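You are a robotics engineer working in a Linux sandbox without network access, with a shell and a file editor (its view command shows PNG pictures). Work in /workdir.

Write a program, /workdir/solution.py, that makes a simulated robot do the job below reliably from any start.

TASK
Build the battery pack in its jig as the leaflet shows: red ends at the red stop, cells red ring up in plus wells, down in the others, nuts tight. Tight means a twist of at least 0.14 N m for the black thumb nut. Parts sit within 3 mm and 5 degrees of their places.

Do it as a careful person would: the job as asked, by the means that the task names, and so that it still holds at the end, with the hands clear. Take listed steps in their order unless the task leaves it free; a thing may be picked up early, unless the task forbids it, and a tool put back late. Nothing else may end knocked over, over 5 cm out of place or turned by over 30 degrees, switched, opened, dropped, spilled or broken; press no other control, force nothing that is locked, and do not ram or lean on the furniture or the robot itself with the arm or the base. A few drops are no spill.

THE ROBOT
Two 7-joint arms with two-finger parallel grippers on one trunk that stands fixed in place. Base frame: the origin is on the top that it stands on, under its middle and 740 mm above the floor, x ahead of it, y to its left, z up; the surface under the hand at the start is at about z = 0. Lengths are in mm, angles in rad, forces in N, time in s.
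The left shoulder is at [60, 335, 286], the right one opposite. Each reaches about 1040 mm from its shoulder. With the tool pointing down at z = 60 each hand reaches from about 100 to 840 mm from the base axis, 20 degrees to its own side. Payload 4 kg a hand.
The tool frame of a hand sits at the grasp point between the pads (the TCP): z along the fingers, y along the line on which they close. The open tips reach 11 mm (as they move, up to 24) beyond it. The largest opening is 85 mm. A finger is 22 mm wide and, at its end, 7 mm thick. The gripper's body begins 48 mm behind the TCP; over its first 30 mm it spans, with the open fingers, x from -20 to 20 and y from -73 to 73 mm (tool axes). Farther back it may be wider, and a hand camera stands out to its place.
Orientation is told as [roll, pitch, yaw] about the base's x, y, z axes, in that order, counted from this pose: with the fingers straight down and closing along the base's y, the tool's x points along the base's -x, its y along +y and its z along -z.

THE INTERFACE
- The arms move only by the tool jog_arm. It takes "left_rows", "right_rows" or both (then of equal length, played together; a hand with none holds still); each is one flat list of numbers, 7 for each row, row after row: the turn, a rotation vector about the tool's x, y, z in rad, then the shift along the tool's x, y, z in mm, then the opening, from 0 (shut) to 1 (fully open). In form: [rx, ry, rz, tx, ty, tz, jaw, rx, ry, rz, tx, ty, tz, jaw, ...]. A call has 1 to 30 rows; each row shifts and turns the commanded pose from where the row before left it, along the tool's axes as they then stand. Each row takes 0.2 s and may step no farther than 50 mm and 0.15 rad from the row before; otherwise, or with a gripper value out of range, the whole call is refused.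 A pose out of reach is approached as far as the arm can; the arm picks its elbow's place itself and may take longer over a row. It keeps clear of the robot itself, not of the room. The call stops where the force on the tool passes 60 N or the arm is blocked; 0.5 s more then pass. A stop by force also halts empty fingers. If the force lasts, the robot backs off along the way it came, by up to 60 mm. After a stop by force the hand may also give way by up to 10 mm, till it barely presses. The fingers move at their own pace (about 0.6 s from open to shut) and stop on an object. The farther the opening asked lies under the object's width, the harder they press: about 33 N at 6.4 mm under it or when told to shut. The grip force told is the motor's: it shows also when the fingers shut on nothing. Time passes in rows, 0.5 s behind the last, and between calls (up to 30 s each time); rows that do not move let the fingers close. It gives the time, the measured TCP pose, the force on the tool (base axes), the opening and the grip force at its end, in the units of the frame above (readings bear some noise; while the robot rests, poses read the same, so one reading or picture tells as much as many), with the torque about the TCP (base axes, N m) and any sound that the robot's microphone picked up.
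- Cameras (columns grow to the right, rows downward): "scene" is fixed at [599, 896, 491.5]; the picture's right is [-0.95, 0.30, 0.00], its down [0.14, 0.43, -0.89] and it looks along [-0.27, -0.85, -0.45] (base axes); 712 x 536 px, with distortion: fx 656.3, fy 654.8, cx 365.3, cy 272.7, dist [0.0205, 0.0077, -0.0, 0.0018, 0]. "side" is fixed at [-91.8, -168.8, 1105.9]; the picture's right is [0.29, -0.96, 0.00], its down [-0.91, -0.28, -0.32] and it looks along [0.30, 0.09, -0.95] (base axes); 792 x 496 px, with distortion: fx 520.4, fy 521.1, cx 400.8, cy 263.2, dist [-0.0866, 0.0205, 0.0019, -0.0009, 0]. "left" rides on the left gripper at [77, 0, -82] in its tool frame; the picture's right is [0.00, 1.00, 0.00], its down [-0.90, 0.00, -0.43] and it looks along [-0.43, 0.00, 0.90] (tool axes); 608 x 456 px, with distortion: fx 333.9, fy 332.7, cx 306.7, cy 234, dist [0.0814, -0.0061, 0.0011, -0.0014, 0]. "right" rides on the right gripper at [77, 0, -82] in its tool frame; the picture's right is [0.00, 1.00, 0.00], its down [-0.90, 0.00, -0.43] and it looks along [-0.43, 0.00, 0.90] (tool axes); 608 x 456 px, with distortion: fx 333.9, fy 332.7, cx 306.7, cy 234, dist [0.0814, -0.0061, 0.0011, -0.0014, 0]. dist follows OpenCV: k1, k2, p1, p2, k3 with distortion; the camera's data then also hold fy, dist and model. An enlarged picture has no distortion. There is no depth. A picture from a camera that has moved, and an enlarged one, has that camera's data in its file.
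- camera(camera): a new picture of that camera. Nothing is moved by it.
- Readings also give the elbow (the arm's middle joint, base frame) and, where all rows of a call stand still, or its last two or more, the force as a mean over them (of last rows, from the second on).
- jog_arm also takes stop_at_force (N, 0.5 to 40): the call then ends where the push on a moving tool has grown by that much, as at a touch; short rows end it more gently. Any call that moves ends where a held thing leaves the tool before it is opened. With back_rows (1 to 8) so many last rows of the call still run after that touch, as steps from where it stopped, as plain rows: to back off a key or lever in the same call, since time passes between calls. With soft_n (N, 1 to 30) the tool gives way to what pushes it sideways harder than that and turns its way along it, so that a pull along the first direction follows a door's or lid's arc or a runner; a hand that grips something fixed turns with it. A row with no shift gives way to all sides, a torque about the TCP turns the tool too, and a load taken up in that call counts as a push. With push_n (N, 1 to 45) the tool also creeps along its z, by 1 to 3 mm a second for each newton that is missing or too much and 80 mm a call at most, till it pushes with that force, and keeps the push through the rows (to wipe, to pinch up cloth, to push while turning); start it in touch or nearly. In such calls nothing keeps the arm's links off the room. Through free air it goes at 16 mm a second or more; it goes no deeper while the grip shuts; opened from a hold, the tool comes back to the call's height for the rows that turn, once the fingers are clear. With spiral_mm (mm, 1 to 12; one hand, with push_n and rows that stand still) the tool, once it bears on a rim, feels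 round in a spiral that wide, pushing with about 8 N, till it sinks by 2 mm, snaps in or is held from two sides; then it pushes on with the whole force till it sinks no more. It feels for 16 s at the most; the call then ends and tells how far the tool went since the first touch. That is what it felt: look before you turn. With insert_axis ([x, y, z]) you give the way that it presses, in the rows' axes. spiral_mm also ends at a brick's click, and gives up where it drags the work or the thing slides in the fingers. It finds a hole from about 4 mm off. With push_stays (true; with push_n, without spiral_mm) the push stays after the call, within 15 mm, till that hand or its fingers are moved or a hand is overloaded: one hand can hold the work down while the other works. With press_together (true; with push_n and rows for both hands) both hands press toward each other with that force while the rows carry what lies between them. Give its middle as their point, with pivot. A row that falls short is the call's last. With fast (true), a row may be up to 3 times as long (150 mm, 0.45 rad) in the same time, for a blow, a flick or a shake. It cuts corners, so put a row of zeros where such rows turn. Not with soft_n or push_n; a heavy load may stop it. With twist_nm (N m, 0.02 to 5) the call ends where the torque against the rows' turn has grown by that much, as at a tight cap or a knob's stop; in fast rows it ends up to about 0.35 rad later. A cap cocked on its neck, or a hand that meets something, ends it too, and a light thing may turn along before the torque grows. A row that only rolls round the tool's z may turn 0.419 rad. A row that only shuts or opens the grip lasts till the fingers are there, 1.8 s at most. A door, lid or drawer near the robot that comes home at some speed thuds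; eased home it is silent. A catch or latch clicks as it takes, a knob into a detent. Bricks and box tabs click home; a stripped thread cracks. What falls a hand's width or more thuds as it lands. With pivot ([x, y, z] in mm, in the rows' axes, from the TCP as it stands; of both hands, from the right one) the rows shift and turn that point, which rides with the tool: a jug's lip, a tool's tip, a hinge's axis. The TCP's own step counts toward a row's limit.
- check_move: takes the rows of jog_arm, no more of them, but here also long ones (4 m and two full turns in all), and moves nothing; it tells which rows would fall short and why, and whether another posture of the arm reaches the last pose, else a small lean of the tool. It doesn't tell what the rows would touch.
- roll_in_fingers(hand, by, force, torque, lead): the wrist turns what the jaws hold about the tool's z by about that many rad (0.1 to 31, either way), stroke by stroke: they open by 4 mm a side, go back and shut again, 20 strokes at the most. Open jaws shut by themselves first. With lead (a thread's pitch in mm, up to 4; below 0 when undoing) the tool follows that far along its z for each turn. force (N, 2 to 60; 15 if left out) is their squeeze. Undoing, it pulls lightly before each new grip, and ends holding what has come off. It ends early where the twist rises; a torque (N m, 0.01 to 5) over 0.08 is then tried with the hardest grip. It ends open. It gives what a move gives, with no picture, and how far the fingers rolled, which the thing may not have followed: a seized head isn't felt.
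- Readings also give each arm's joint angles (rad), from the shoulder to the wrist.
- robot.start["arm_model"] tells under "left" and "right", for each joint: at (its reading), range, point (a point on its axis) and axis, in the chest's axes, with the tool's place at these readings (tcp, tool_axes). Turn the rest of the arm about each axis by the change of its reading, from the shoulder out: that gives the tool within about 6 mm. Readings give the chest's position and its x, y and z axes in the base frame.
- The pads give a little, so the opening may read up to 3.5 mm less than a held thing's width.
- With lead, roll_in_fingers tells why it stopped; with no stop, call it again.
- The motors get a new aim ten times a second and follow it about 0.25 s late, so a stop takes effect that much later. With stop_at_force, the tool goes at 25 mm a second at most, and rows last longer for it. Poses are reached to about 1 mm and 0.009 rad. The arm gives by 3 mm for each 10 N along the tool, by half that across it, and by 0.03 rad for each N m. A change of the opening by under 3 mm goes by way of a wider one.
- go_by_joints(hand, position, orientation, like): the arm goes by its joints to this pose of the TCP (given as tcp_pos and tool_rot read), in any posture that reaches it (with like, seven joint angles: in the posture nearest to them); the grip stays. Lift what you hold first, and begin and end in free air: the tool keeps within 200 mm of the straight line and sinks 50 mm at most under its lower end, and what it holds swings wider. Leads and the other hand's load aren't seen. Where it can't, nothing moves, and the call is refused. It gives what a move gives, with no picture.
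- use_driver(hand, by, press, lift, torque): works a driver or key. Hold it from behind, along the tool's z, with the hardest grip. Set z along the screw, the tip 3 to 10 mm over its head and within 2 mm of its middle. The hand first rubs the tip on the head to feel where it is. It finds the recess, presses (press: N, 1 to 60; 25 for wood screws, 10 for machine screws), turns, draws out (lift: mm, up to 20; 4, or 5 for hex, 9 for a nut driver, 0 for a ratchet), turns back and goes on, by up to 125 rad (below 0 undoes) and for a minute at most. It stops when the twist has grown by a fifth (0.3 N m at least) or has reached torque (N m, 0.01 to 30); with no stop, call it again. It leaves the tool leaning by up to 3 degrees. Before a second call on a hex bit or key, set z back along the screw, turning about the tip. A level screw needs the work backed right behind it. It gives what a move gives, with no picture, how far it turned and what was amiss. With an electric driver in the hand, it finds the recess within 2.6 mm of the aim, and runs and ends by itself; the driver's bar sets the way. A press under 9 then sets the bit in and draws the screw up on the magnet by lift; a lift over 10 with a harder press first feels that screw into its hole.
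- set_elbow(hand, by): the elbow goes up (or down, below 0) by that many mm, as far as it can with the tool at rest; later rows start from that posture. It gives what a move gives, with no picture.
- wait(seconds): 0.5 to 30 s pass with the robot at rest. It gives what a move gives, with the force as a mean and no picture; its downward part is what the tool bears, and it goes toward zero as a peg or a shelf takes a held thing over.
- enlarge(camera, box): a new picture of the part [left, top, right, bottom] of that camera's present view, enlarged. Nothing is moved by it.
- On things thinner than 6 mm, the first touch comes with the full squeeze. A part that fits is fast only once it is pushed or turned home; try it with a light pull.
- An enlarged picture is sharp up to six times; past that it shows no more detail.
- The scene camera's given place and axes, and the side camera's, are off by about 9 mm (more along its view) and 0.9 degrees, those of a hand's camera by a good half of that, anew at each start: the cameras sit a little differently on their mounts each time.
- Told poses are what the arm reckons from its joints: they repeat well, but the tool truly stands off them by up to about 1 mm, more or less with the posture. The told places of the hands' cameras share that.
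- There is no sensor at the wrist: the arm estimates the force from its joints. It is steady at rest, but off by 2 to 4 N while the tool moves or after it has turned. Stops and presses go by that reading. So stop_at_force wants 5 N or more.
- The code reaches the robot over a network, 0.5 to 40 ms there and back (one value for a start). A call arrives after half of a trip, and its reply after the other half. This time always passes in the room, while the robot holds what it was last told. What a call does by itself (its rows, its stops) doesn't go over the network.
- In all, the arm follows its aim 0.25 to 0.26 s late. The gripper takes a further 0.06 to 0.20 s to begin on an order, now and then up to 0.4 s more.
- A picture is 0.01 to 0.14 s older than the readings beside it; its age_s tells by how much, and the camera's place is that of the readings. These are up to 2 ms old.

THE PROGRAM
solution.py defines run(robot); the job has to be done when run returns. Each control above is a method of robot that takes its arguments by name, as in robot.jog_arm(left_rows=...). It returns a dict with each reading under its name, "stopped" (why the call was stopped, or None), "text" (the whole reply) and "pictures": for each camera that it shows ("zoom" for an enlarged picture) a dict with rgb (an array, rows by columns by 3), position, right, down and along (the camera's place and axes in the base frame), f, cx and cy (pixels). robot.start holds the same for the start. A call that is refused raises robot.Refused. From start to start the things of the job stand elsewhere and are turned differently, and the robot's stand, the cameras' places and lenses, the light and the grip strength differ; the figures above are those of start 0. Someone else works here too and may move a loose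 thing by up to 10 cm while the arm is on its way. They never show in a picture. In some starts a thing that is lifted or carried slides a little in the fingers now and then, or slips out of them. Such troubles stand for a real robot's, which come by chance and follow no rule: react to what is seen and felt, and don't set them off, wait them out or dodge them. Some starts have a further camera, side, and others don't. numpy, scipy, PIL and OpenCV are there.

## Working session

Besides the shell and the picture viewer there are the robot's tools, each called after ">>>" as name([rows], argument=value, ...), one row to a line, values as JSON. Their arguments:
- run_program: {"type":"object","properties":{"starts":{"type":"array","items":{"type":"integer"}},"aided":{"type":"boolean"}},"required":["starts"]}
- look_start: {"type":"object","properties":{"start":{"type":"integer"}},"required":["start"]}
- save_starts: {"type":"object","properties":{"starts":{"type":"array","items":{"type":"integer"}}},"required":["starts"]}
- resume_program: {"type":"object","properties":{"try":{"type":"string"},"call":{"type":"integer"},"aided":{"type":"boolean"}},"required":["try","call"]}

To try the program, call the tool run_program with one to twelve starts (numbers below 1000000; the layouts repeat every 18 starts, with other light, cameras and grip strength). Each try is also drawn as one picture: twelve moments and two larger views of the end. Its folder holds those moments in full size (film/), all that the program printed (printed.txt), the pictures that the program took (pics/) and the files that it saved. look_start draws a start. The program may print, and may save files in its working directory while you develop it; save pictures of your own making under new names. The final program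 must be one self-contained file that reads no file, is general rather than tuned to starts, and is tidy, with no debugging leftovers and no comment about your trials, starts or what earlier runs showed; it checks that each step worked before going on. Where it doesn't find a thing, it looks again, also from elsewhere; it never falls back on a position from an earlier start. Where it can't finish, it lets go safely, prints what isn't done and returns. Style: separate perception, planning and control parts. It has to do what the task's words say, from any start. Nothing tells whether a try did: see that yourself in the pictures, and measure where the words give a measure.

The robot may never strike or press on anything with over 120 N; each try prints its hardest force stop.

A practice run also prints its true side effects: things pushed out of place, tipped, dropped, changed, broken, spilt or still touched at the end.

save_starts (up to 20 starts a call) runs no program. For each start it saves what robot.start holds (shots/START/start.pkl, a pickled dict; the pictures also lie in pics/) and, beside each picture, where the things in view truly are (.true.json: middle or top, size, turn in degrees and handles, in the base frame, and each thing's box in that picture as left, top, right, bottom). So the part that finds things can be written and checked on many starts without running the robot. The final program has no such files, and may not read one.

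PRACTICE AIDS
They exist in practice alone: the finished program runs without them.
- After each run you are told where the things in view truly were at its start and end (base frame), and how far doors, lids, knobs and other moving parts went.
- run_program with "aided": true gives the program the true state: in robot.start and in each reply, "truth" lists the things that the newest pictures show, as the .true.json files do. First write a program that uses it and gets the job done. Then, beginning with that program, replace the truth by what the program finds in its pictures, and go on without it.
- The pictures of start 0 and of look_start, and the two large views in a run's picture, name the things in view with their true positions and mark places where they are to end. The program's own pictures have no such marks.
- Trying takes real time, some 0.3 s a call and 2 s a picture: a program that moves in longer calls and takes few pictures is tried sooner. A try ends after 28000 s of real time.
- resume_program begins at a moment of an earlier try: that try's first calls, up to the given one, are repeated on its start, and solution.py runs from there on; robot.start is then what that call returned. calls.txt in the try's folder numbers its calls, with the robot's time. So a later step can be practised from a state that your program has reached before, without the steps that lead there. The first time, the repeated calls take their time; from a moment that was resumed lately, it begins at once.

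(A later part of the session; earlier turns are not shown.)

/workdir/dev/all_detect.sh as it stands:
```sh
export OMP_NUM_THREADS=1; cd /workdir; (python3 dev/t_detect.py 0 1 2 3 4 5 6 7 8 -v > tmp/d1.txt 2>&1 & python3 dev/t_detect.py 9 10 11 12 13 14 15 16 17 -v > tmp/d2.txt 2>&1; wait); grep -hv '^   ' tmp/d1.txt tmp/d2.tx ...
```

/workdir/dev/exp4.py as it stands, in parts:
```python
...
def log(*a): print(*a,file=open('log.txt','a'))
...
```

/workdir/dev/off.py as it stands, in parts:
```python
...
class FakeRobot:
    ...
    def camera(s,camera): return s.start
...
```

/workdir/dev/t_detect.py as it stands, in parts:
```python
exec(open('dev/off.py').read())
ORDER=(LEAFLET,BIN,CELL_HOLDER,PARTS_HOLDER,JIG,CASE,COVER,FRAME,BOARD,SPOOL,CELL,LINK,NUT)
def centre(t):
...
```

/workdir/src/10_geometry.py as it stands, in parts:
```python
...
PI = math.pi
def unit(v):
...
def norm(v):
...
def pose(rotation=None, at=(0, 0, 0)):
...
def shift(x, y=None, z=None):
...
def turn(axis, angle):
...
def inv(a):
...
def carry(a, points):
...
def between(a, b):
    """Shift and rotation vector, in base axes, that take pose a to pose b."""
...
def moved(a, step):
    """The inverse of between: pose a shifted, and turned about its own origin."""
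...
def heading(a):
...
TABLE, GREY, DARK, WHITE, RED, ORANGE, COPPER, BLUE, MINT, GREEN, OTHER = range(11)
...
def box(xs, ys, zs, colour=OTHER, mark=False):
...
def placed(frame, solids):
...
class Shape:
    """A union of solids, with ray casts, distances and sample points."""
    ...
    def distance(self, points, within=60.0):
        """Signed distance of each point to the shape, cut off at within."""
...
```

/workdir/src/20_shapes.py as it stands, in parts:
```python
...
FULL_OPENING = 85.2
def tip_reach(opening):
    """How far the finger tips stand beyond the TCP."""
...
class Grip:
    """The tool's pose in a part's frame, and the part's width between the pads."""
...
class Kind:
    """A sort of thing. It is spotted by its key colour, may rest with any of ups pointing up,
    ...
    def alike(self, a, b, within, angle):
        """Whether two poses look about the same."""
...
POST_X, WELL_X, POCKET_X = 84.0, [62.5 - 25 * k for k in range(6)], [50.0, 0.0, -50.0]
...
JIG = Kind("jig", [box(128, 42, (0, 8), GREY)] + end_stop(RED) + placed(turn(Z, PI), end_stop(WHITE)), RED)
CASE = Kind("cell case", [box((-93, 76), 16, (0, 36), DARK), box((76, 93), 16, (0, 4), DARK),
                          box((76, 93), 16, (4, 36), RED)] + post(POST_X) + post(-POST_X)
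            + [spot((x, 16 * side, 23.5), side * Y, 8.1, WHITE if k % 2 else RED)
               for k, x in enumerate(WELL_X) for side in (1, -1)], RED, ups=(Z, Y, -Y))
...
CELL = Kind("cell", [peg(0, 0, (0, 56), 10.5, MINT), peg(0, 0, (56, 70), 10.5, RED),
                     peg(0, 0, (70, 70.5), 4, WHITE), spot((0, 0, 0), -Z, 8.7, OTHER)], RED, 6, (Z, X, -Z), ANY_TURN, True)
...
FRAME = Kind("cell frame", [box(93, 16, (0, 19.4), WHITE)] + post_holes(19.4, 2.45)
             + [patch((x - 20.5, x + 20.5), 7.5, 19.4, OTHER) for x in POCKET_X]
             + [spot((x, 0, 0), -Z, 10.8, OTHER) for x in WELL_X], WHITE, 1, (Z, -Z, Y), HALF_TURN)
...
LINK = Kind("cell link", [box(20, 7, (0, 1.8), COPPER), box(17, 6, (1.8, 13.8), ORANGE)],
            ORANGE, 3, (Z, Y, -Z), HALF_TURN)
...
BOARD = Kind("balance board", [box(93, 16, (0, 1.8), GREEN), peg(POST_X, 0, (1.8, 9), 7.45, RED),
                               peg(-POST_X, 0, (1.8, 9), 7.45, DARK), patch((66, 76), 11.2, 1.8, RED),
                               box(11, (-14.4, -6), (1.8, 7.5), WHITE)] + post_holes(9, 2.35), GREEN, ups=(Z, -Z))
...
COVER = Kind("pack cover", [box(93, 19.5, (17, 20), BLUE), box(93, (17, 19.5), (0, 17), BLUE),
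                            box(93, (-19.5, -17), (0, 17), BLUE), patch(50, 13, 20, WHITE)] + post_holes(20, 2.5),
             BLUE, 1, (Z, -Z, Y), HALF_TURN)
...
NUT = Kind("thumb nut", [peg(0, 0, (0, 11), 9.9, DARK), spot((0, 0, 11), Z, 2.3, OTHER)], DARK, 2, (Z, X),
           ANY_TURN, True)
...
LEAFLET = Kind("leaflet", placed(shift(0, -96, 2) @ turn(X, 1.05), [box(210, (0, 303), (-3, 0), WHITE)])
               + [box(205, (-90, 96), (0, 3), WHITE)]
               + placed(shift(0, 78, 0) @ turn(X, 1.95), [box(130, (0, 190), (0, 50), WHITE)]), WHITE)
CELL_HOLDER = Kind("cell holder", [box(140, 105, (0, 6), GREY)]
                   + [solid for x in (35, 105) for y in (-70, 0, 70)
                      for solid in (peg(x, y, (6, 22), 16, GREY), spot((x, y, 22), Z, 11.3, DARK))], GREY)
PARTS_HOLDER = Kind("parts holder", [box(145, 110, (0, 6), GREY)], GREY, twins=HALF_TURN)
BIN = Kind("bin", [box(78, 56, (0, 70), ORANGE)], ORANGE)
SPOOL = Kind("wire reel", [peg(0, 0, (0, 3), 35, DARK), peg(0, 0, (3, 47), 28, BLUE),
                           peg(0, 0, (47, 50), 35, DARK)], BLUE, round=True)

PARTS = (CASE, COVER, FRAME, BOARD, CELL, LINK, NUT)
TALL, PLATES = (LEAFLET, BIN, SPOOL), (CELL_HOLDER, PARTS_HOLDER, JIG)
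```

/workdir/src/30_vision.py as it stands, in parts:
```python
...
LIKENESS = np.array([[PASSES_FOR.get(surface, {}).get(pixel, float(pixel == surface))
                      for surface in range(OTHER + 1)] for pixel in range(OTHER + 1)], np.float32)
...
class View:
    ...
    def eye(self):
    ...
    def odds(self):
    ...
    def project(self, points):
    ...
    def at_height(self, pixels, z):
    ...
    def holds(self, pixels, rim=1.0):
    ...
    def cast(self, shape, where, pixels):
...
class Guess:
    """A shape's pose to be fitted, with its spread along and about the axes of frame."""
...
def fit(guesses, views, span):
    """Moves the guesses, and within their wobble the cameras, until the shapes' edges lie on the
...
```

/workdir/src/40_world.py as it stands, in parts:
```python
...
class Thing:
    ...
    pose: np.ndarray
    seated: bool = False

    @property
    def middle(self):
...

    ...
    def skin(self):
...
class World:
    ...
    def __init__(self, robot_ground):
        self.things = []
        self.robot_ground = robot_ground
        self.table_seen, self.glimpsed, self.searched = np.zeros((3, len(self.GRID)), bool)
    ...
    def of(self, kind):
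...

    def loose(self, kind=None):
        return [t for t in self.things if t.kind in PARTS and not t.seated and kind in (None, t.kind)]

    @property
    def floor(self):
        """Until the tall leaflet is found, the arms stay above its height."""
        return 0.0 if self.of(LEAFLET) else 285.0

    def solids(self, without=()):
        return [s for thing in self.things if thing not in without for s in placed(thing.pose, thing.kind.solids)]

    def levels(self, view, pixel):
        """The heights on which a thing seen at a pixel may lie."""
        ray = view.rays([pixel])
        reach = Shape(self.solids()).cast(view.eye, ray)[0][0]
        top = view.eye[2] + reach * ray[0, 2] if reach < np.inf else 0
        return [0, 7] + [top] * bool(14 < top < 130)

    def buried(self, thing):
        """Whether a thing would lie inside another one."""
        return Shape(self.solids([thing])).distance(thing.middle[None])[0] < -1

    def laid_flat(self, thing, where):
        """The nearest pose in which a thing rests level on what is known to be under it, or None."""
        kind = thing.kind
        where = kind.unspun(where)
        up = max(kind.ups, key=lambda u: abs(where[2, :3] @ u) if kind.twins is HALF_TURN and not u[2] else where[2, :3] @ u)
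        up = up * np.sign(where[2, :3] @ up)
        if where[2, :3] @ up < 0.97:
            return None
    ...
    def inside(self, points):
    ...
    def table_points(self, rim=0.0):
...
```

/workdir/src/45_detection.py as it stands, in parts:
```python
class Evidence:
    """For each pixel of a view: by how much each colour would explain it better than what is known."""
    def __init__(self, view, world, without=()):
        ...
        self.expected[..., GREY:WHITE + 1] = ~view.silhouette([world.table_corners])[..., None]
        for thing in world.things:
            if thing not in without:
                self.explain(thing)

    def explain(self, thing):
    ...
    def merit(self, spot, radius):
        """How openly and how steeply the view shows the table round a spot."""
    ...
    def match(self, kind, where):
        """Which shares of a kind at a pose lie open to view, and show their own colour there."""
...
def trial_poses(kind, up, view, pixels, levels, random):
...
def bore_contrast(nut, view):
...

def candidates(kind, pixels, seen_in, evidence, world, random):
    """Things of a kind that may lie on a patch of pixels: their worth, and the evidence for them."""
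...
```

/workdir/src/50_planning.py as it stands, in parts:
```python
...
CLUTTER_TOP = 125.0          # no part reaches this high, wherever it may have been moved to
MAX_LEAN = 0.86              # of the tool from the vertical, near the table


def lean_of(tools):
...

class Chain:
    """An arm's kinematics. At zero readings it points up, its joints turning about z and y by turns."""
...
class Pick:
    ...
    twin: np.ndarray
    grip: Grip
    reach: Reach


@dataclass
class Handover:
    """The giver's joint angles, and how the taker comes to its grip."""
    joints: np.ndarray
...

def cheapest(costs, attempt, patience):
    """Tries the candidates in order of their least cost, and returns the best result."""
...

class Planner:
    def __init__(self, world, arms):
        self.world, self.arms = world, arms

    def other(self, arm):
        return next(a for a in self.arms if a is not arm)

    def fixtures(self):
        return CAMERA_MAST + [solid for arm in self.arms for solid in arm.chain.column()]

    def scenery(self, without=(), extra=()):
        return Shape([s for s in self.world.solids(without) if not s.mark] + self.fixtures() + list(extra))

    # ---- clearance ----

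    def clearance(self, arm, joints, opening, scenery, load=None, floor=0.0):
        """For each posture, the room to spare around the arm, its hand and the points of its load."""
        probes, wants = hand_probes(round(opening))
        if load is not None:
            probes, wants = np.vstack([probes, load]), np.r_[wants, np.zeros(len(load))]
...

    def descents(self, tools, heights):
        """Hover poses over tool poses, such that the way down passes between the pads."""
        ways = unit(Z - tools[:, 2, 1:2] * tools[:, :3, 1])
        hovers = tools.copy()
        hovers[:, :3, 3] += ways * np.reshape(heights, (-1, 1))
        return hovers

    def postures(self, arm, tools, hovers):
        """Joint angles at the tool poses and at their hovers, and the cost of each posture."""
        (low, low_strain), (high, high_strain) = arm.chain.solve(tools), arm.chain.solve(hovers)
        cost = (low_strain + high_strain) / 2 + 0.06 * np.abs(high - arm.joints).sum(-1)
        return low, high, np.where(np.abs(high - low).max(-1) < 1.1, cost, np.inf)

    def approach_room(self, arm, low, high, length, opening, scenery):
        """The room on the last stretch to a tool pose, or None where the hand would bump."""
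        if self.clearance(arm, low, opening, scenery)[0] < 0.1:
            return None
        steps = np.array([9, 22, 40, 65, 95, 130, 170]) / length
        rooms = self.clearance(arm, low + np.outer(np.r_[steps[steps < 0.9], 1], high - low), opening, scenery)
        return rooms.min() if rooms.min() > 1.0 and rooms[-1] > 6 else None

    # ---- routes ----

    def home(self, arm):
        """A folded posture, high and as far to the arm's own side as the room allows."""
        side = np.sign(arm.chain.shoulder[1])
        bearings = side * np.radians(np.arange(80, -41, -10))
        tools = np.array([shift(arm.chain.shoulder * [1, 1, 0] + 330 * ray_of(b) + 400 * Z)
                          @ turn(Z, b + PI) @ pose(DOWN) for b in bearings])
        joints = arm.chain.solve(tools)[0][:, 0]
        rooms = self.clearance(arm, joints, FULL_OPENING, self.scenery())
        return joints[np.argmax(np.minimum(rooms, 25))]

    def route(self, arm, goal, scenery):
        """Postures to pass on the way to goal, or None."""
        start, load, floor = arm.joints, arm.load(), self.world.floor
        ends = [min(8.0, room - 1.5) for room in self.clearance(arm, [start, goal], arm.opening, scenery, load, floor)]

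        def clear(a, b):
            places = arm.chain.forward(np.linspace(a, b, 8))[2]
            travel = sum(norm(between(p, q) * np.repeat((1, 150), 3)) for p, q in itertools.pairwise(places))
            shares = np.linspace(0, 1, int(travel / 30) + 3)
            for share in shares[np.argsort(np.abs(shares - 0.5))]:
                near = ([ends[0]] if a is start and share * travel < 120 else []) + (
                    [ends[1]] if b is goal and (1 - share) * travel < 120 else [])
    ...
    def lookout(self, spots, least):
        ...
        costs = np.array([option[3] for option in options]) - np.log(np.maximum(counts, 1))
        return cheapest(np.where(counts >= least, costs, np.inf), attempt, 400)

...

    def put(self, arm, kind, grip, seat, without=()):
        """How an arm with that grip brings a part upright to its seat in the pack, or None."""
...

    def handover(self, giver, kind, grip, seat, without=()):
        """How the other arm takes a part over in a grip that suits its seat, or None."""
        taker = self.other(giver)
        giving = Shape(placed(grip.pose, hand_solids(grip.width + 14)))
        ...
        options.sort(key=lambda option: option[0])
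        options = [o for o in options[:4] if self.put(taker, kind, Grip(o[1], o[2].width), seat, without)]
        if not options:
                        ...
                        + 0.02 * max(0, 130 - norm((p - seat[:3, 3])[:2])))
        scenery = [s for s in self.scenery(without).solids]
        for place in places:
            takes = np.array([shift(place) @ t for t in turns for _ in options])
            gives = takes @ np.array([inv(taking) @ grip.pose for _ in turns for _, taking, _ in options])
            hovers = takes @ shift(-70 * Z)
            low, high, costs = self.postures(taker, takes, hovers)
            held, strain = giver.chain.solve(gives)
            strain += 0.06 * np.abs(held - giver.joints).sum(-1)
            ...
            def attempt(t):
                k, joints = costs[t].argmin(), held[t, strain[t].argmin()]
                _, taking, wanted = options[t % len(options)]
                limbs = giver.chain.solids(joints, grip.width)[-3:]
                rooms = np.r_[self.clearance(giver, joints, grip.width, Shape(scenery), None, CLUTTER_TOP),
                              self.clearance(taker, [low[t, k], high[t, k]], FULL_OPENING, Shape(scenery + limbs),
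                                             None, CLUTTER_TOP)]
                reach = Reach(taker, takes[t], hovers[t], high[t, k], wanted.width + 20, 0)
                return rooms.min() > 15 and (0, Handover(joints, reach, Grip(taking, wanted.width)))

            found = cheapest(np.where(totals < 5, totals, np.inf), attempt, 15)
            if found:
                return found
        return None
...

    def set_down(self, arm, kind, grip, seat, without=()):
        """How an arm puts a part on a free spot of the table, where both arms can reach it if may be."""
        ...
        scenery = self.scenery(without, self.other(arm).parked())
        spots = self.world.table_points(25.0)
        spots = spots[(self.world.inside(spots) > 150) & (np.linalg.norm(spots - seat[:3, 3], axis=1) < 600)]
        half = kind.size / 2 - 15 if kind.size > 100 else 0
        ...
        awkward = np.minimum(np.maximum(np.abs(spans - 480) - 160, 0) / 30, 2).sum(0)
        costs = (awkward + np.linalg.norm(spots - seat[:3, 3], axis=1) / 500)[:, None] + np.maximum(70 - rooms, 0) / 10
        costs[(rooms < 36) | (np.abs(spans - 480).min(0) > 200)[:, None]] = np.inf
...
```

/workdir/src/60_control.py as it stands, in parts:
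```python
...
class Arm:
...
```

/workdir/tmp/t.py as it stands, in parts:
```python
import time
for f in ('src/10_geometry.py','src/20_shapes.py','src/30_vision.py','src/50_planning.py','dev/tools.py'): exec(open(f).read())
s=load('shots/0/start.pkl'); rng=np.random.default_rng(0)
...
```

```bash
cd /workdir && python3 - <<'P'
s=open('src/20_shapes.py').read()
s=s.replace('''BIN = Kind(''','''BOARD_REST = Kind("board rest", [box((x - 6, x + 6), 14, (6, 18), GREY) for x in (-54, 54)], GREY)
BIN = Kind(''')
s=s.replace('''PARTS = (CASE, COVER, FRAME, BOARD, CELL, LINK, NUT)
TALL, PLATES = (LEAFLET, BIN, SPOOL), (CELL_HOLDER, PARTS_HOLDER, JIG)''','''PARTS = (CASE, COVER, FRAME, BOARD, CELL, LINK, NUT)
TALL, PLATES = (LEAFLET, BIN, SPOOL), (CELL_HOLDER, PARTS_HOLDER, JIG)
SEARCH_ORDER = (LEAFLET, BIN) + PLATES + (CASE, COVER, FRAME, BOARD, SPOOL, CELL, LINK, NUT)
PACK = box(93, 19.5, (8, 122))                        # the room that the finished pack takes in the jig


@dataclass(eq=False)
class Slot:
    """A place in the pack: the seat in its base's frame, and the height over it at which the part first may touch."""
    name: str
    kind: Kind
    seat: np.ndarray
    entry: float
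    base: Kind = CASE
    thing: "Thing" = None


def leaflet_steps():
    """The pack's places in the leaflet's order. The red ends lie toward +x."""
    return ([Slot("the case in the jig", CASE, shift(0, 0, 8), 16, JIG)]
            + [Slot(f"a cell, ring up, in well {k + 1}", CELL, shift(WELL_X[k], 0, 4), 32) for k in (0, 2, 4)]
            + [Slot(f"a cell, ring down, in well {k + 1}", CELL, shift(WELL_X[k], 0, 74.5) @ turn(X, PI), 32)
               for k in (1, 3, 5)]
            + [Slot("the frame", FRAME, shift(0, 0, 59.6), 48)]
            + [Slot(f"link {k + 1}", LINK, shift(x, 0, 74.5), 6) for k, x in enumerate(POCKET_X)]
            + [Slot("the balance board", BOARD, shift(0, 0, 89), 19),
               Slot("the cover", COVER, shift(0, 0, 82.2), 14)]
            + [Slot(f"the nut at the {end} end", NUT, shift(x, 0, 102.2), 7)
               for end, x in (("red", POST_X), ("white", -POST_X))])''')
open('src/20_shapes.py','w').write(s)

s=open('src/40_world.py').read()
s=s.replace('''    seated: bool = False
''','''    state: str = "loose"             # or "held", or "seated"
''')
s=s.replace('''        self.things = []
        self.robot_ground''','''        self.things, self.phantoms = [], []
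        self.floor = 285.0           # until the tall leaflet has been looked for, the arms stay above its height
        self.robot_ground''')
a=s.index("    def loose("); b=s.index("    def levels")
s=s[:a]+'''    def loose(self, kind=None):
        return [t for t in self.things if t.kind in PARTS and t.state == "loose" and kind in (None, t.kind)]

    def missing(self, kinds=PARTS):
        return [kind for kind in kinds if len(self.of(kind)) < kind.count]

    def standing(self, without=()):
        return [thing for thing in self.things if thing.state != "held" and thing not in without]

    def solids(self, without=()):
        return [solid for thing in self.standing(without) for solid in placed(thing.pose, thing.kind.solids)]

    def seat(self, slot):
        return self.of(slot.base)[0].pose @ slot.seat

    def base(self, slot):
        """What a slot's part is set on: those things, and their shape as one."""
        first = self.of(slot.base)[0]
        things = [first] + [t for t in self.things if t.state == "seated" and t not in (first, slot.thing)
                            and first.kind is CASE]
        return things, Shape(s for t in things for s in placed(inv(first.pose) @ t.pose, t.kind.solids))

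    def add_board_rest(self):
        """A board that lies high over the parts holder hides the rest under it."""
        for board in self.of(BOARD):
            if 13 < board.pose[2, 3] < 24 and board.pose[2, 2] > 0.99 and not self.of(BOARD_REST):
                self.things.append(Thing(BOARD_REST, shift(board.pose[:3, 3] * [1, 1, 0]) @ turn(Z, heading(board.pose))))

'''+s[b:]
open('src/40_world.py','w').write(s)

s=open('src/45_detection.py').read()
s=s.replace('''        for thing in world.things:
            if thing not in without:
                self.explain(thing)
''','''        for thing in world.standing(without):
            self.explain(thing)
''')
a=s.index("def candidates")
s=s[:a]+'''def shows(thing, evidence, least=0.55):
    """Whether enough of a thing lies open to view, and mostly in its own colours."""
    open_share, agreeing = np.sum([e.match(thing.kind, thing.pose) for e in evidence], axis=0)
    return open_share > 0.45 and agreeing > least * open_share


def appraise(thing, score, evidence, world):
    """Fits a thing to the evidence, and tells how much speaks for it there."""
    views = [e.view for e in evidence]
    worth = min(score, 0.8) + 1.5 * refit(thing, views, world, 4.0) - 0.1 * (thing.pose[2, 2] < 0.7)
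    if thing.kind is NUT:
        worth += min(1.0, 3 * max(bore_contrast(thing, view) for view in views)) * (thing.pose[2, 2] > 0.7) - 0.3
    DEBUG.append((thing.kind.name, thing.middle.round(), round(math.degrees(math.acos(min(1,thing.pose[2,2])))), 'sc', round(score, 2), len(views), round(worth, 2)))
    return worth


def candidates(kind, view, pixels, evidence, world, random):
    """Things of a kind that may lie on a patch of pixels, each with its worth."""
    levels = world.levels(view, pixels.mean(0)) + [18] * (kind is BOARD) if kind in PARTS else [0]
    batches = [trial_poses(kind, up, view, pixels, levels, random) for up in kind.ups]
    for score, where in search(kind, batches, levels, evidence, random):
        thing = Thing(kind, where)
        if score > 0.1 and shows(thing, evidence) and (kind not in PARTS or not world.buried(thing)):
            yield appraise(thing, score, evidence, world), thing


def detect(world, views, kinds, eager=False):
    """Adds to the world the missing things of these kinds that the views show."""
    random = np.random.default_rng(len(world.things))
    evidence = [Evidence(view, world) for view in views] if world.missing(kinds) else []
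    for kind in world.missing(kinds):
        least = ((1.6 if kind is NUT else 1.3) if kind in PARTS else 0.6) - 0.25 * eager
        known = None
        while known != len(world.things) and world.missing([kind]):
            known, found = len(world.things), []
            tried = [spot for phantom, spot in world.phantoms if phantom is kind]
            blobs = sorted(((abs(math.log(area / (0.3 * kind.key_area))), pixels, e) for e in evidence
                            for area, pixels in e.blobs(kind, world)), key=lambda blob: blob[0])
            budget = len(tried) + (36 if kind is NUT else 12)
            for _, pixels, seen_in in blobs:
                spot = seen_in.view.at_height(pixels.mean(0), min(kind.key_middle[2], 40))
                if len(tried) < budget and all(norm((spot - old)[:2]) > 8 + kind.size / 12 for old in tried):
                    tried.append(spot)
                    best = sorted(evidence, key=lambda e: -e.merit(spot, kind.size / 2))[:3]
                    best = [e for e in best if e is seen_in or e.merit(spot, kind.size / 2) > 0.25] or [seen_in]
                    found += [(*c, best) for c in candidates(kind, seen_in.view, pixels, best, world, random)]
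            for worth, thing, best in sorted(found, key=lambda f: -f[0]):
                if (worth > least and world.missing([kind]) and shows(thing, best, 0.3)
                        and (kind not in PARTS or not world.buried(thing))):
                    world.things.append(thing)
                    DEBUG.append(('  ACCEPT', kind.name, thing.middle.round(), round(worth, 2)))
                    for e in evidence:
                        e.explain(thing)


def presence(thing, view, world):
    """Which share of a thing lies open to a view, and how much of that shows in its colours, give or take 3 mm."""
    surface = thing.kind.surface
    points = carry(thing.pose, surface.points)
    rays = unit(points - view.eye)
    shares = np.maximum(-(rays * (surface.normals @ thing.pose[:3, :3].T)).sum(1), 0) * surface.areas
    shares /= shares.sum()
    hidden = Shape(view.robot + world.solids([thing])).cast(view.eye, rays, 2.0)[0]
    shares *= (hidden > np.linalg.norm(points - view.eye, axis=1) - 4) & (rays @ view.pose[:3, 2] > 0.3)
    shares *= view.holds(view.project(points), 8)
    best = 0.0
    for dx, dy in itertools.product((0, -3, 3), repeat=2):
        columns, rows = np.round(np.clip(view.project(points + (dx, dy, 0)), 0, view.size - 1)).astype(int).T
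        best = max(best, shares @ ((view.odds[rows, columns] * LIKENESS.T[surface.colours]).sum(1) > 0.35))
    return shares.sum(), best / max(shares.sum(), 1e-9)


def review(world, view, focus=None, eager=False):
    """Brings the loose parts up to date with a view: forgets those that are gone,
    fits those near the focus anew, and adds the missing ones that it shows."""
    for thing in world.loose():
        open_share, agreeing = presence(thing, view, world)
        steep = unit(view.eye - thing.middle)[2] > 0.6
        DEBUG.append(('present', thing.kind.name, thing.middle.round(), round(open_share, 2), round(agreeing, 2))) if open_share > .4 and agreeing < .8 else 0
        if open_share > 0.4 and agreeing < 0.45 and steep:
            world.things.remove(thing)
            world.lost_at = thing.middle
        elif open_share > 0.6 and focus is not None and np.linalg.norm(thing.skin - focus, axis=1).min() < 110:
            before = thing.pose
            if refit(thing, [view], world, 5.0) < 0.55:
                thing.pose = before
    detect(world, [view], PARTS, eager)


def confirm(thing, view, world):
    """Looks hard at a thing that is to be picked: corrects its pose, or forgets it. Tells whether it is there."""
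    kind, evidence = thing.kind, [Evidence(view, world, [thing])]
    world.things.remove(thing)
    keys = carry(thing.pose, kind.surface.points[kind.surface.colours == kind.key])
    rivals = list(candidates(kind, view, view.project(keys), evidence, world, np.random.default_rng(0)))
    score = evidence[0].score(kind, thing.pose[None], thing.middle)[0] / kind.face
    worth, best = max(rivals + [(appraise(thing, score, evidence, world) + 0.1, thing)], key=lambda rival: rival[0])
    if worth < 1.1:
        world.phantoms.append((kind, thing.middle))
        return False
    thing.pose = best.pose
    world.things.append(thing)
    return True


def held_guess(kind, where, tool):
    return Guess(kind.shape, where, (4, 0.6, 4, 0.01, 0.08, 0.01), tool)


def slid_poses(kind, where, tool, view, world):
    """Poses that a held part may have slid to, judging by its colours."""
    slides = np.array([tool @ shift(x, 0, z) @ turn(Y, angle) @ inv(tool) @ where for x, z, angle in itertools.product(
        np.arange(-15, 16, 3), np.arange(-6, 19, 3), np.linspace(-0.9, 0.9, 13) * (1 if kind.size < 100 else 0.6))])
    evidence = Evidence(view, world)
    found = []
    for index in np.argsort(-evidence.score(kind, slides, carry(where, kind.middle)))[:100]:
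        if len(found) < 3 and not any(kind.alike(slides[index], other, 4, 0.15) for other in found):
            found.append(slides[index])
    return found


def locate_held(part, tool, view, world):
    """The fit of a held part in a view of the holding hand's own camera."""
    view.wobble, view.blockers = (0.05, 0.0002), Shape(view.robot)

    def fitted(start):
        guess = held_guess(part.kind, start, tool)
        fit([guess], [view], 4.0)
        agreeing = presence(Thing(part.kind, guess.pose), view, world)[1]
        DEBUG.append(('held', part.kind.name, (between(np.eye(4), inv(tool) @ guess.pose @ inv(part.pose) @ tool) * [1,1,1,1e3,1e3,1e3]).round(1), round(guess.support, 2), round(agreeing, 2)))
        return guess.support + agreeing, guess

    worth, best = fitted(part.pose)
    if worth < 1.62:
        worth, best = max([(worth + 0.08, best)] + [fitted(start) for start in
                                                    slid_poses(part.kind, part.pose, tool, view, world)],
                          key=lambda found: found[0])
    return best


def locate_on_base(part, slot, views, world, span):
    """Fits a part's guess together with the base of its slot; returns the base's fit."""
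    things, shape = world.base(slot)
    for view in views:
        view.blockers = Shape(view.robot + world.solids(things + [slot.thing]))
    base = Guess(shape, things[0].pose, (1.5, 1.5, 0.6, 0.002, 0.002, 0.01))
    fit([part, base], views, span)
    return base
DEBUG = []
'''
open('src/45_detection.py','w').write(s)
s=open('src/40_world.py').read()
s=s.replace("self.things, self.phantoms = [], []","self.things, self.phantoms, self.lost_at = [], [], None")
open('src/40_world.py','w').write(s)
s=open('dev/t_detect.py').read()
s=s.replace("ORDER=(LEAFLET,BIN,CELL_HOLDER,PARTS_HOLDER,JIG,CASE,COVER,FRAME,BOARD,SPOOL,CELL,LINK,NUT)","ORDER=SEARCH_ORDER")
open('dev/t_detect.py','w').write(s)
P
bash dev/all_detect.sh > tmp/d0.txt 2>&1 &
sleep 1; echo started
```

```text
started
```

```bash
cd /workdir && sleep 280; cat tmp/d0.txt; python3 - <<'P'
s=open('src/50_planning.py').read()
s=s.replace('''MAX_LEAN = 0.86              # of the tool from the vertical, near the table
''','''MAX_LEAN = 0.86              # of the tool from the vertical, near the table
NEAR = 55.0                  # the last stretch to a part, along which the hand only sinks
''')
a=s.index("@dataclass\nclass Reach"); b=s.index("@dataclass\nclass Pick")
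s=s[:a]+'''@dataclass
class Reach:
    """How an arm comes to a tool pose: by joints to a hover, then along straight lines by way of near."""
    arm: "Arm"
    tool: np.ndarray
    near: np.ndarray
    hover: np.ndarray
    postures: np.ndarray             # from the tool pose up to the hover
    opening: float
    cost: float = 0.0


'''+s[b:]
a=s.index("def cheapest"); b=s.index("    def other(")
s=s[:a]+'''class Planner:
    def __init__(self, world, arms):
        self.world, self.arms = world, arms
        self.whim, self.random = 0.0, np.random.default_rng(0)

    def cheapest(self, costs, attempt, patience):
        """Tries the candidates in order of their least cost, and returns the best result.
        After setbacks a whim shuffles the order, so that another way is tried."""
        costs = costs + self.whim * self.random.random(len(costs))
        best = None
        for index in np.argsort(costs)[:patience]:
            if not costs[index] < (best[0] - 0.15 if best else np.inf):
                break
            found = attempt(index)
            if found and (not best or costs[index] + found[0] < best[0]):
                best = costs[index] + found[0], found[1]
        return best and best[1]

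'''+s[b:]
s=s.replace("return cheapest(","return self.cheapest(").replace("found = cheapest(","found = self.cheapest(")
a=s.index("    def descents"); b=s.index("    # ---- routes")
s=s[:a]+'''    def postures(self, arm, tools, hovers):
        """The cost of each posture for going from hovers to tool poses; hovers that lie too far out are drawn in."""
        (low, low_strain), (high, high_strain) = arm.chain.solve(tools), arm.chain.solve(hovers)
        hovers = hovers.copy()
        for _ in range(3):
            far = np.isfinite(low_strain).any(1) & np.isinf(low_strain + high_strain).all(1)
            if far.any():
                hovers[far, :3, 3] += 40 * unit((arm.chain.shoulder - hovers[far, :3, 3]) * [1, 1, 0])
                high[far], high_strain[far] = arm.chain.solve(hovers[far])
        costs = (low_strain + high_strain) / 2 + 0.06 * np.abs(high - arm.joints).sum(-1)
        return hovers, low, np.where(np.abs(high - low).max(-1) < 1.1, costs, np.inf)

    def reach(self, arm, tool, near, hover, posture, opening):
        """The way through these poses in one of the arm's postures, or None where it can't be followed."""
        poses = [moved(tool, between(tool, near) * share) for share in (0.02, 0.17, 0.4, 0.7)]
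        poses += [moved(near, between(near, hover) * share) for share in (0, 0.33, 0.67, 1)]
        joints, strain = arm.chain.solve(np.array(poses))
        return Reach(arm, tool, near, hover, joints[:, posture], opening) if strain[:, posture].max() < np.inf else None

    def room(self, reach, scenery):
        """The room along a reach, or None where the hand would bump."""
        if self.clearance(reach.arm, reach.postures[0], reach.opening, scenery)[0] < 0.1:
            return None
        rooms = self.clearance(reach.arm, reach.postures[1:], reach.opening, scenery)
        return rooms.min() if rooms.min() > 1.0 and rooms[-1] > 6 else None

    def lifts(self, reach, kind, grip, scenery):
        """Whether a held part has room on the upper part of a reach."""
        points = np.vstack([carry(tool @ inv(grip.pose), kind.skin)
                            for tool in reach.arm.chain.forward(reach.postures[5:])[2]])
        return scenery.distance(points).min() > 1.0

    def crowds(self, arm, postures):
        """Whether the other arm stands too near to these postures."""
        return self.clearance(arm, postures, FULL_OPENING, Shape(self.other(arm).solids()), arm.load(), -99.0).min() < 35

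'''+s[b:]
s=s.replace('''class Chain:''','''def above(tools, heights):
    """Poses over tool poses, such that the way down passes between the pads."""
    result = tools.copy()
    result[..., :3, 3] += unit(Z - tools[..., 2, 1:2] * tools[..., :3, 1]) * np.asarray(heights)[..., None]
    return result


class Chain:''')
s=s.replace('''    def route(self, arm, goal, scenery):
        """Postures to pass on the way to goal, or None."""
''','''    def route(self, arm, goal):
        """Postures to pass on the way to goal, or None."""
        scenery = self.scenery(extra=self.other(arm).solids() + self.other(arm).cargo())
''')
a=s.index("    def put("); b=s.index("    def handover(")
s=s[:a]+'''    def put(self, arm, grip, slot, without=()):
        """How an arm with that grip brings a part upright to its slot, or None."""
        kind, seat = slot.kind, self.world.seat(slot)
        tools = seat @ np.array(kind.twins) @ grip.pose
        if lean_of(tools[0]) > (0.12 if kind is NUT else 0.62):
            return None
        rise = CLUTTER_TOP + 20 - carry(seat, kind.skin)[:, 2].min()
        hovers, low, costs = self.postures(arm, tools, shift(0, 0, max(rise, slot.entry + 30)) @ tools)
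        costs += 1.5 * np.abs(tools[:, :3, 1] @ seat[:3, 0])[:, None]
        if kind is NUT:
            costs += 0.4 * np.abs(low[..., 6])
        scenery = self.scenery(without, self.other(arm).parked())

        def attempt(t):
            reach = self.reach(arm, tools[t], shift(0, 0, slot.entry + 22) @ tools[t], hovers[t], costs[t].argmin(),
                               grip.width + 8)
            room = reach and self.room(reach, scenery)
            twinned = Grip(kind.twins[t] @ grip.pose, grip.width)
            return room and self.lifts(reach, kind, twinned, scenery) and (0.05 * max(0, 8 - room), reach)

        return self.cheapest(costs.min(1), attempt, 12)

'''+s[b:]
s=s.replace('''    def handover(self, giver, kind, grip, seat, without=()):
        """How the other arm takes a part over in a grip that suits its seat, or None."""
        taker = self.other(giver)''','''    def handover(self, giver, grip, slot, without=()):
        """How the other arm takes a part over in a grip that suits its slot, or None."""
        kind, seat, taker = slot.kind, self.world.seat(slot), self.other(giver)''')
s=s.replace("self.put(taker, kind, Grip(o[1], o[2].width), seat, without)","self.put(taker, Grip(o[1], o[2].width), slot, without)")
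s=s.replace('''        scenery = [s for s in self.scenery(without).solids]
''','''        scenery = self.scenery(without).solids
''')
s=s.replace('''            hovers = takes @ shift(-70 * Z)
            low, high, costs = self.postures(taker, takes, hovers)
''','''            hovers, _, costs = self.postures(taker, takes, takes @ shift(-70 * Z))
''')
a=s.index("                k, joints = costs[t].argmin(), held[t"); b=s.index("            found = self.cheapest(np.where(totals < 5")
s=s[:a]+'''                _, taking, wanted = options[t % len(options)]
                reach = self.reach(taker, takes[t], takes[t] @ shift(-40 * Z), hovers[t], costs[t].argmin(),
                                   wanted.width + 20)
                joints = held[t, strain[t].argmin()]
                limbs = giver.chain.solids(joints, grip.width)[-3:]
                return (reach and self.clearance(giver, joints, grip.width, Shape(scenery), None, CLUTTER_TOP) > 15
                        and self.clearance(taker, reach.postures[::7], FULL_OPENING, Shape(scenery + limbs), None,
                                           CLUTTER_TOP).min() > 15
                        and (0, Handover(joints, reach, Grip(taking, wanted.width))))

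'''+s[b:]
s=s.replace('''    def set_down(self, arm, kind, grip, seat, without=()):''','''    def set_down(self, arm, kind, grip, without=()):''')
s=s.replace('''        spots = self.world.table_points(25.0)
        spots = spots[(self.world.inside(spots) > 150) & (np.linalg.norm(spots - seat[:3, 3], axis=1) < 600)]''','''        spots, jig = self.world.table_points(70.0), self.world.of(JIG)[0].middle
        spots = spots[(self.world.inside(spots) > 150) & (np.linalg.norm(spots - jig, axis=1) < 600)]''')
s=s.replace("np.linalg.norm(spots - seat[:3, 3], axis=1) / 500)","np.linalg.norm(spots - jig, axis=1) / 500)")
a=s.index("        hovers = tools.copy()\n        hovers[:, 2, 3] += CLUTTER_TOP + 15"); 
s=s[:a]+'''        hovers, _, strain = self.postures(arm, tools, shift(0, 0, CLUTTER_TOP + 15) @ tools)

        def attempt(t):
            reach = self.reach(arm, tools[t], shift(0, 0, NEAR) @ tools[t], hovers[t], strain[t].argmin(), grip.width + 14)
            return (reach and self.clearance(arm, reach.postures, reach.opening, scenery, None, -4.0).min() > 2
                    and self.lifts(reach, kind, grip, scenery) and (0, reach))

        return self.cheapest(np.array([costs[c] for c in chosen]) + strain.min(1), attempt, 60)

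    def grasp(self, arm, thing, grip, tool, hover, posture, sceneries=None):
        """How an arm reaches a grip on a thing, with the widest opening that has room, or None."""
        with_it, without_it = sceneries or (self.scenery(), self.scenery([thing]))
        reach = self.reach(arm, tool, above(tool, NEAR), hover, posture, grip.width)
        if not reach or self.clearance(arm, reach.postures[0], grip.width, without_it)[0] < 0.1:
            return None
        for extra, spare in ((0.0, 22), (0.5, 14), (1.2, 9)):
            reach.opening = grip.width + spare
            if room := self.room(reach, with_it):
                reach.cost = extra + 0.3 * max(0, min(6, spare / 2 - 1) - room)
                return reach if self.lifts(reach, thing.kind, Grip(inv(thing.pose) @ tool, 0), without_it) else None
        return None

    def pick(self, thing, price, leads_on):
        """The best way to pick a thing up. Price tells a grip's extra cost (None: of no use),
        and leads_on whether an arm can do what comes next with that grip."""
        kind = thing.kind
        prices = {grip: price(grip) for grip in kind.grips}
        pairs = [(twin, grip) for twin in kind.twins for grip in kind.grips if prices[grip] is not None]
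        tools = thing.pose @ np.array([twin @ grip.pose for twin, grip in pairs]).reshape(-1, 4, 4)
        tips = np.array([[x, y * (g.width / 2 + 12), tip_reach(g.width), 1] for _, g in pairs
                         for x in (-11, 11) for y in (-1, 1)]).reshape(-1, 4, 4)
        lowest = np.einsum("nj,nkj->nk", tools[:, 2], tips).min(1)
        keep = np.nonzero((lean_of(tools) < MAX_LEAN + 0.05) & (lowest > -1) & (np.abs(tools[:, 2, 1]) < 0.6))[0]
        if not len(keep):
            return None
        tools, pairs = tools[keep], [pairs[i] for i in keep]
        heights = CLUTTER_TOP + 15 - np.clip(thing.skin[:, 2].min(), 0, lowest[keep])
        solved = [self.postures(arm, tools, above(tools, np.maximum(heights, NEAR + 30))) for arm in self.arms]
        plain = np.array([grip.cost + prices[grip] for _, grip in pairs]) + 2 * np.abs(tools[:, 2, 1])
        totals = np.array([costs.min(1) + plain for _, _, costs in solved])
        sceneries = [(self.scenery(extra=self.other(arm).parked()), self.scenery([thing])) for arm in self.arms]
        verdicts = {}

        def attempt(index):
            a, t = divmod(index, len(tools))
            arm, (hovers, _, costs), (twin, grip) = self.arms[a], solved[a], pairs[t]
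            if not verdicts.get((a, grip), True):
                return None
            reach = self.grasp(arm, thing, grip, tools[t], hovers[t], costs[t].argmin(), sceneries[a])
            if reach and (a, grip) not in verdicts:
                verdicts[a, grip] = bool(leads_on(arm, grip))
            if reach and verdicts[a, grip]:
                extra, reach.cost = reach.cost, reach.cost + totals[a, t]
                return extra, Pick(thing, twin, grip, reach, costs[t].argmin())
            return None

        return self.cheapest(totals.ravel(), attempt, 250)

    # ---- choosing ----

    def pick_to_put(self, thing, slot):
        def price(grip):
            lean = lean_of(self.world.seat(slot) @ grip.pose)
            return 3 * lean if lean < 0.62 else None

        return self.pick(thing, price, lambda arm, grip: self.put(arm, grip, slot, [thing]))

    def pick_to_hand_over(self, thing, slot):
        return self.pick(thing, lambda grip: 0, lambda arm, grip: self.handover(arm, grip, slot, [thing]))

    def pick_to_set_down(self, thing, _slot=None):
        def price(grip):
            rank, up, excess = self.best_rest(thing.kind, grip)
            return None if up is None else 4 * rank + 3 * excess

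        return self.pick(thing, price, lambda arm, grip: self.set_down(arm, thing.kind, grip, [thing]))

    def supply(self, things, slot):
        """The best pick toward filling a slot: straight to it, by way of the other hand, or by way of the table."""
        ways = [self.pick_to_put] + [self.pick_to_hand_over] * (slot.kind not in (LINK, NUT)) + [self.pick_to_set_down]
        for way in ways:
            picks = [pick for thing in things if (pick := way(thing, slot))]
            if picks:
                return min(picks, key=lambda pick: pick.reach.cost)
        return None

    def in_the_way(self, slot):
        """Loose parts that lie where the pack is built, or that it would shut in."""
        pack = Thing(Kind("pack", [PACK], OTHER), self.world.of(JIG)[0].pose)
        gaps = {thing: pack.kind.shape.distance(carry(inv(pack.pose), thing.skin), 120.0).min()
                for thing in self.world.loose()}
        found = [thing for thing, gap in gaps.items() if gap < 25]
        if slot.kind is CASE and not found:
            near = [t for t, gap in gaps.items() if gap < 100 and t.kind is not CASE]
            self.world.things.append(pack)
            found = [t for t in near if not self.pick(t, lambda grip: 0 if grip.cost < 1.3 else None, lambda *_: True)]
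            self.world.things.remove(pack)
        return sorted(found, key=lambda thing: (thing.kind is slot.kind, -thing.middle[2]))

    def neighbours(self, things):
        """Loose parts that may keep a hand from things, the nearest first."""
        gaps = {other: min(other.kind.shape.distance(carry(inv(other.pose), t.skin), 100.0).min() for t in things
                           if t is not other) for other in self.world.loose() if [other] != things}
        return sorted((other for other, gap in gaps.items() if gap < 90), key=gaps.get)
'''
s=s.replace('''    grip: Grip
    reach: Reach


@dataclass
class Handover''','''    grip: Grip
    reach: Reach
    posture: int


@dataclass
class Handover''')
open('src/50_planning.py','w').write(s)
P
```

```text
0 27s 
1 30s 
2 30s cell link [-1. -2.  2.] yaw-1 tilt 11/0
3 28s 
4 26s 
5 28s cell [ 0. -1.  4.] yaw0 tilt 2/0; cell [ 1. -1.  4.] yaw0 tilt 0/0
6 29s cell link [-1. -2. -1.] yaw-6 tilt 9/11
7 31s cell link [-0. -1.  1.] yaw3 tilt 7/0
8 29s 
9 31s 
10 36s 
11 33s 
12 31s 
13 26s balance board [ 3. -0.  1.] yaw0 tilt 1/0; cell [ 2.  1. -3.] yaw0 tilt 0/0; cell [3. 1. 1.] yaw0 tilt 0/0; thumb nut [ 3.  1. -1.] yaw0 tilt 0/0
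14 28s 
15 31s cell case [ 2.  2. -1.] yaw-0 tilt 0/0; cell link [-0.  1. -0.] yaw4 tilt 0/0
16 32s MISS thumb nut [215.0, 655.0, 9.0]
17 25s pack cover [ 0. -0.  3.] yaw0 tilt 5/4; cell [-5. -2.  9.] yaw0 tilt 90/90
```

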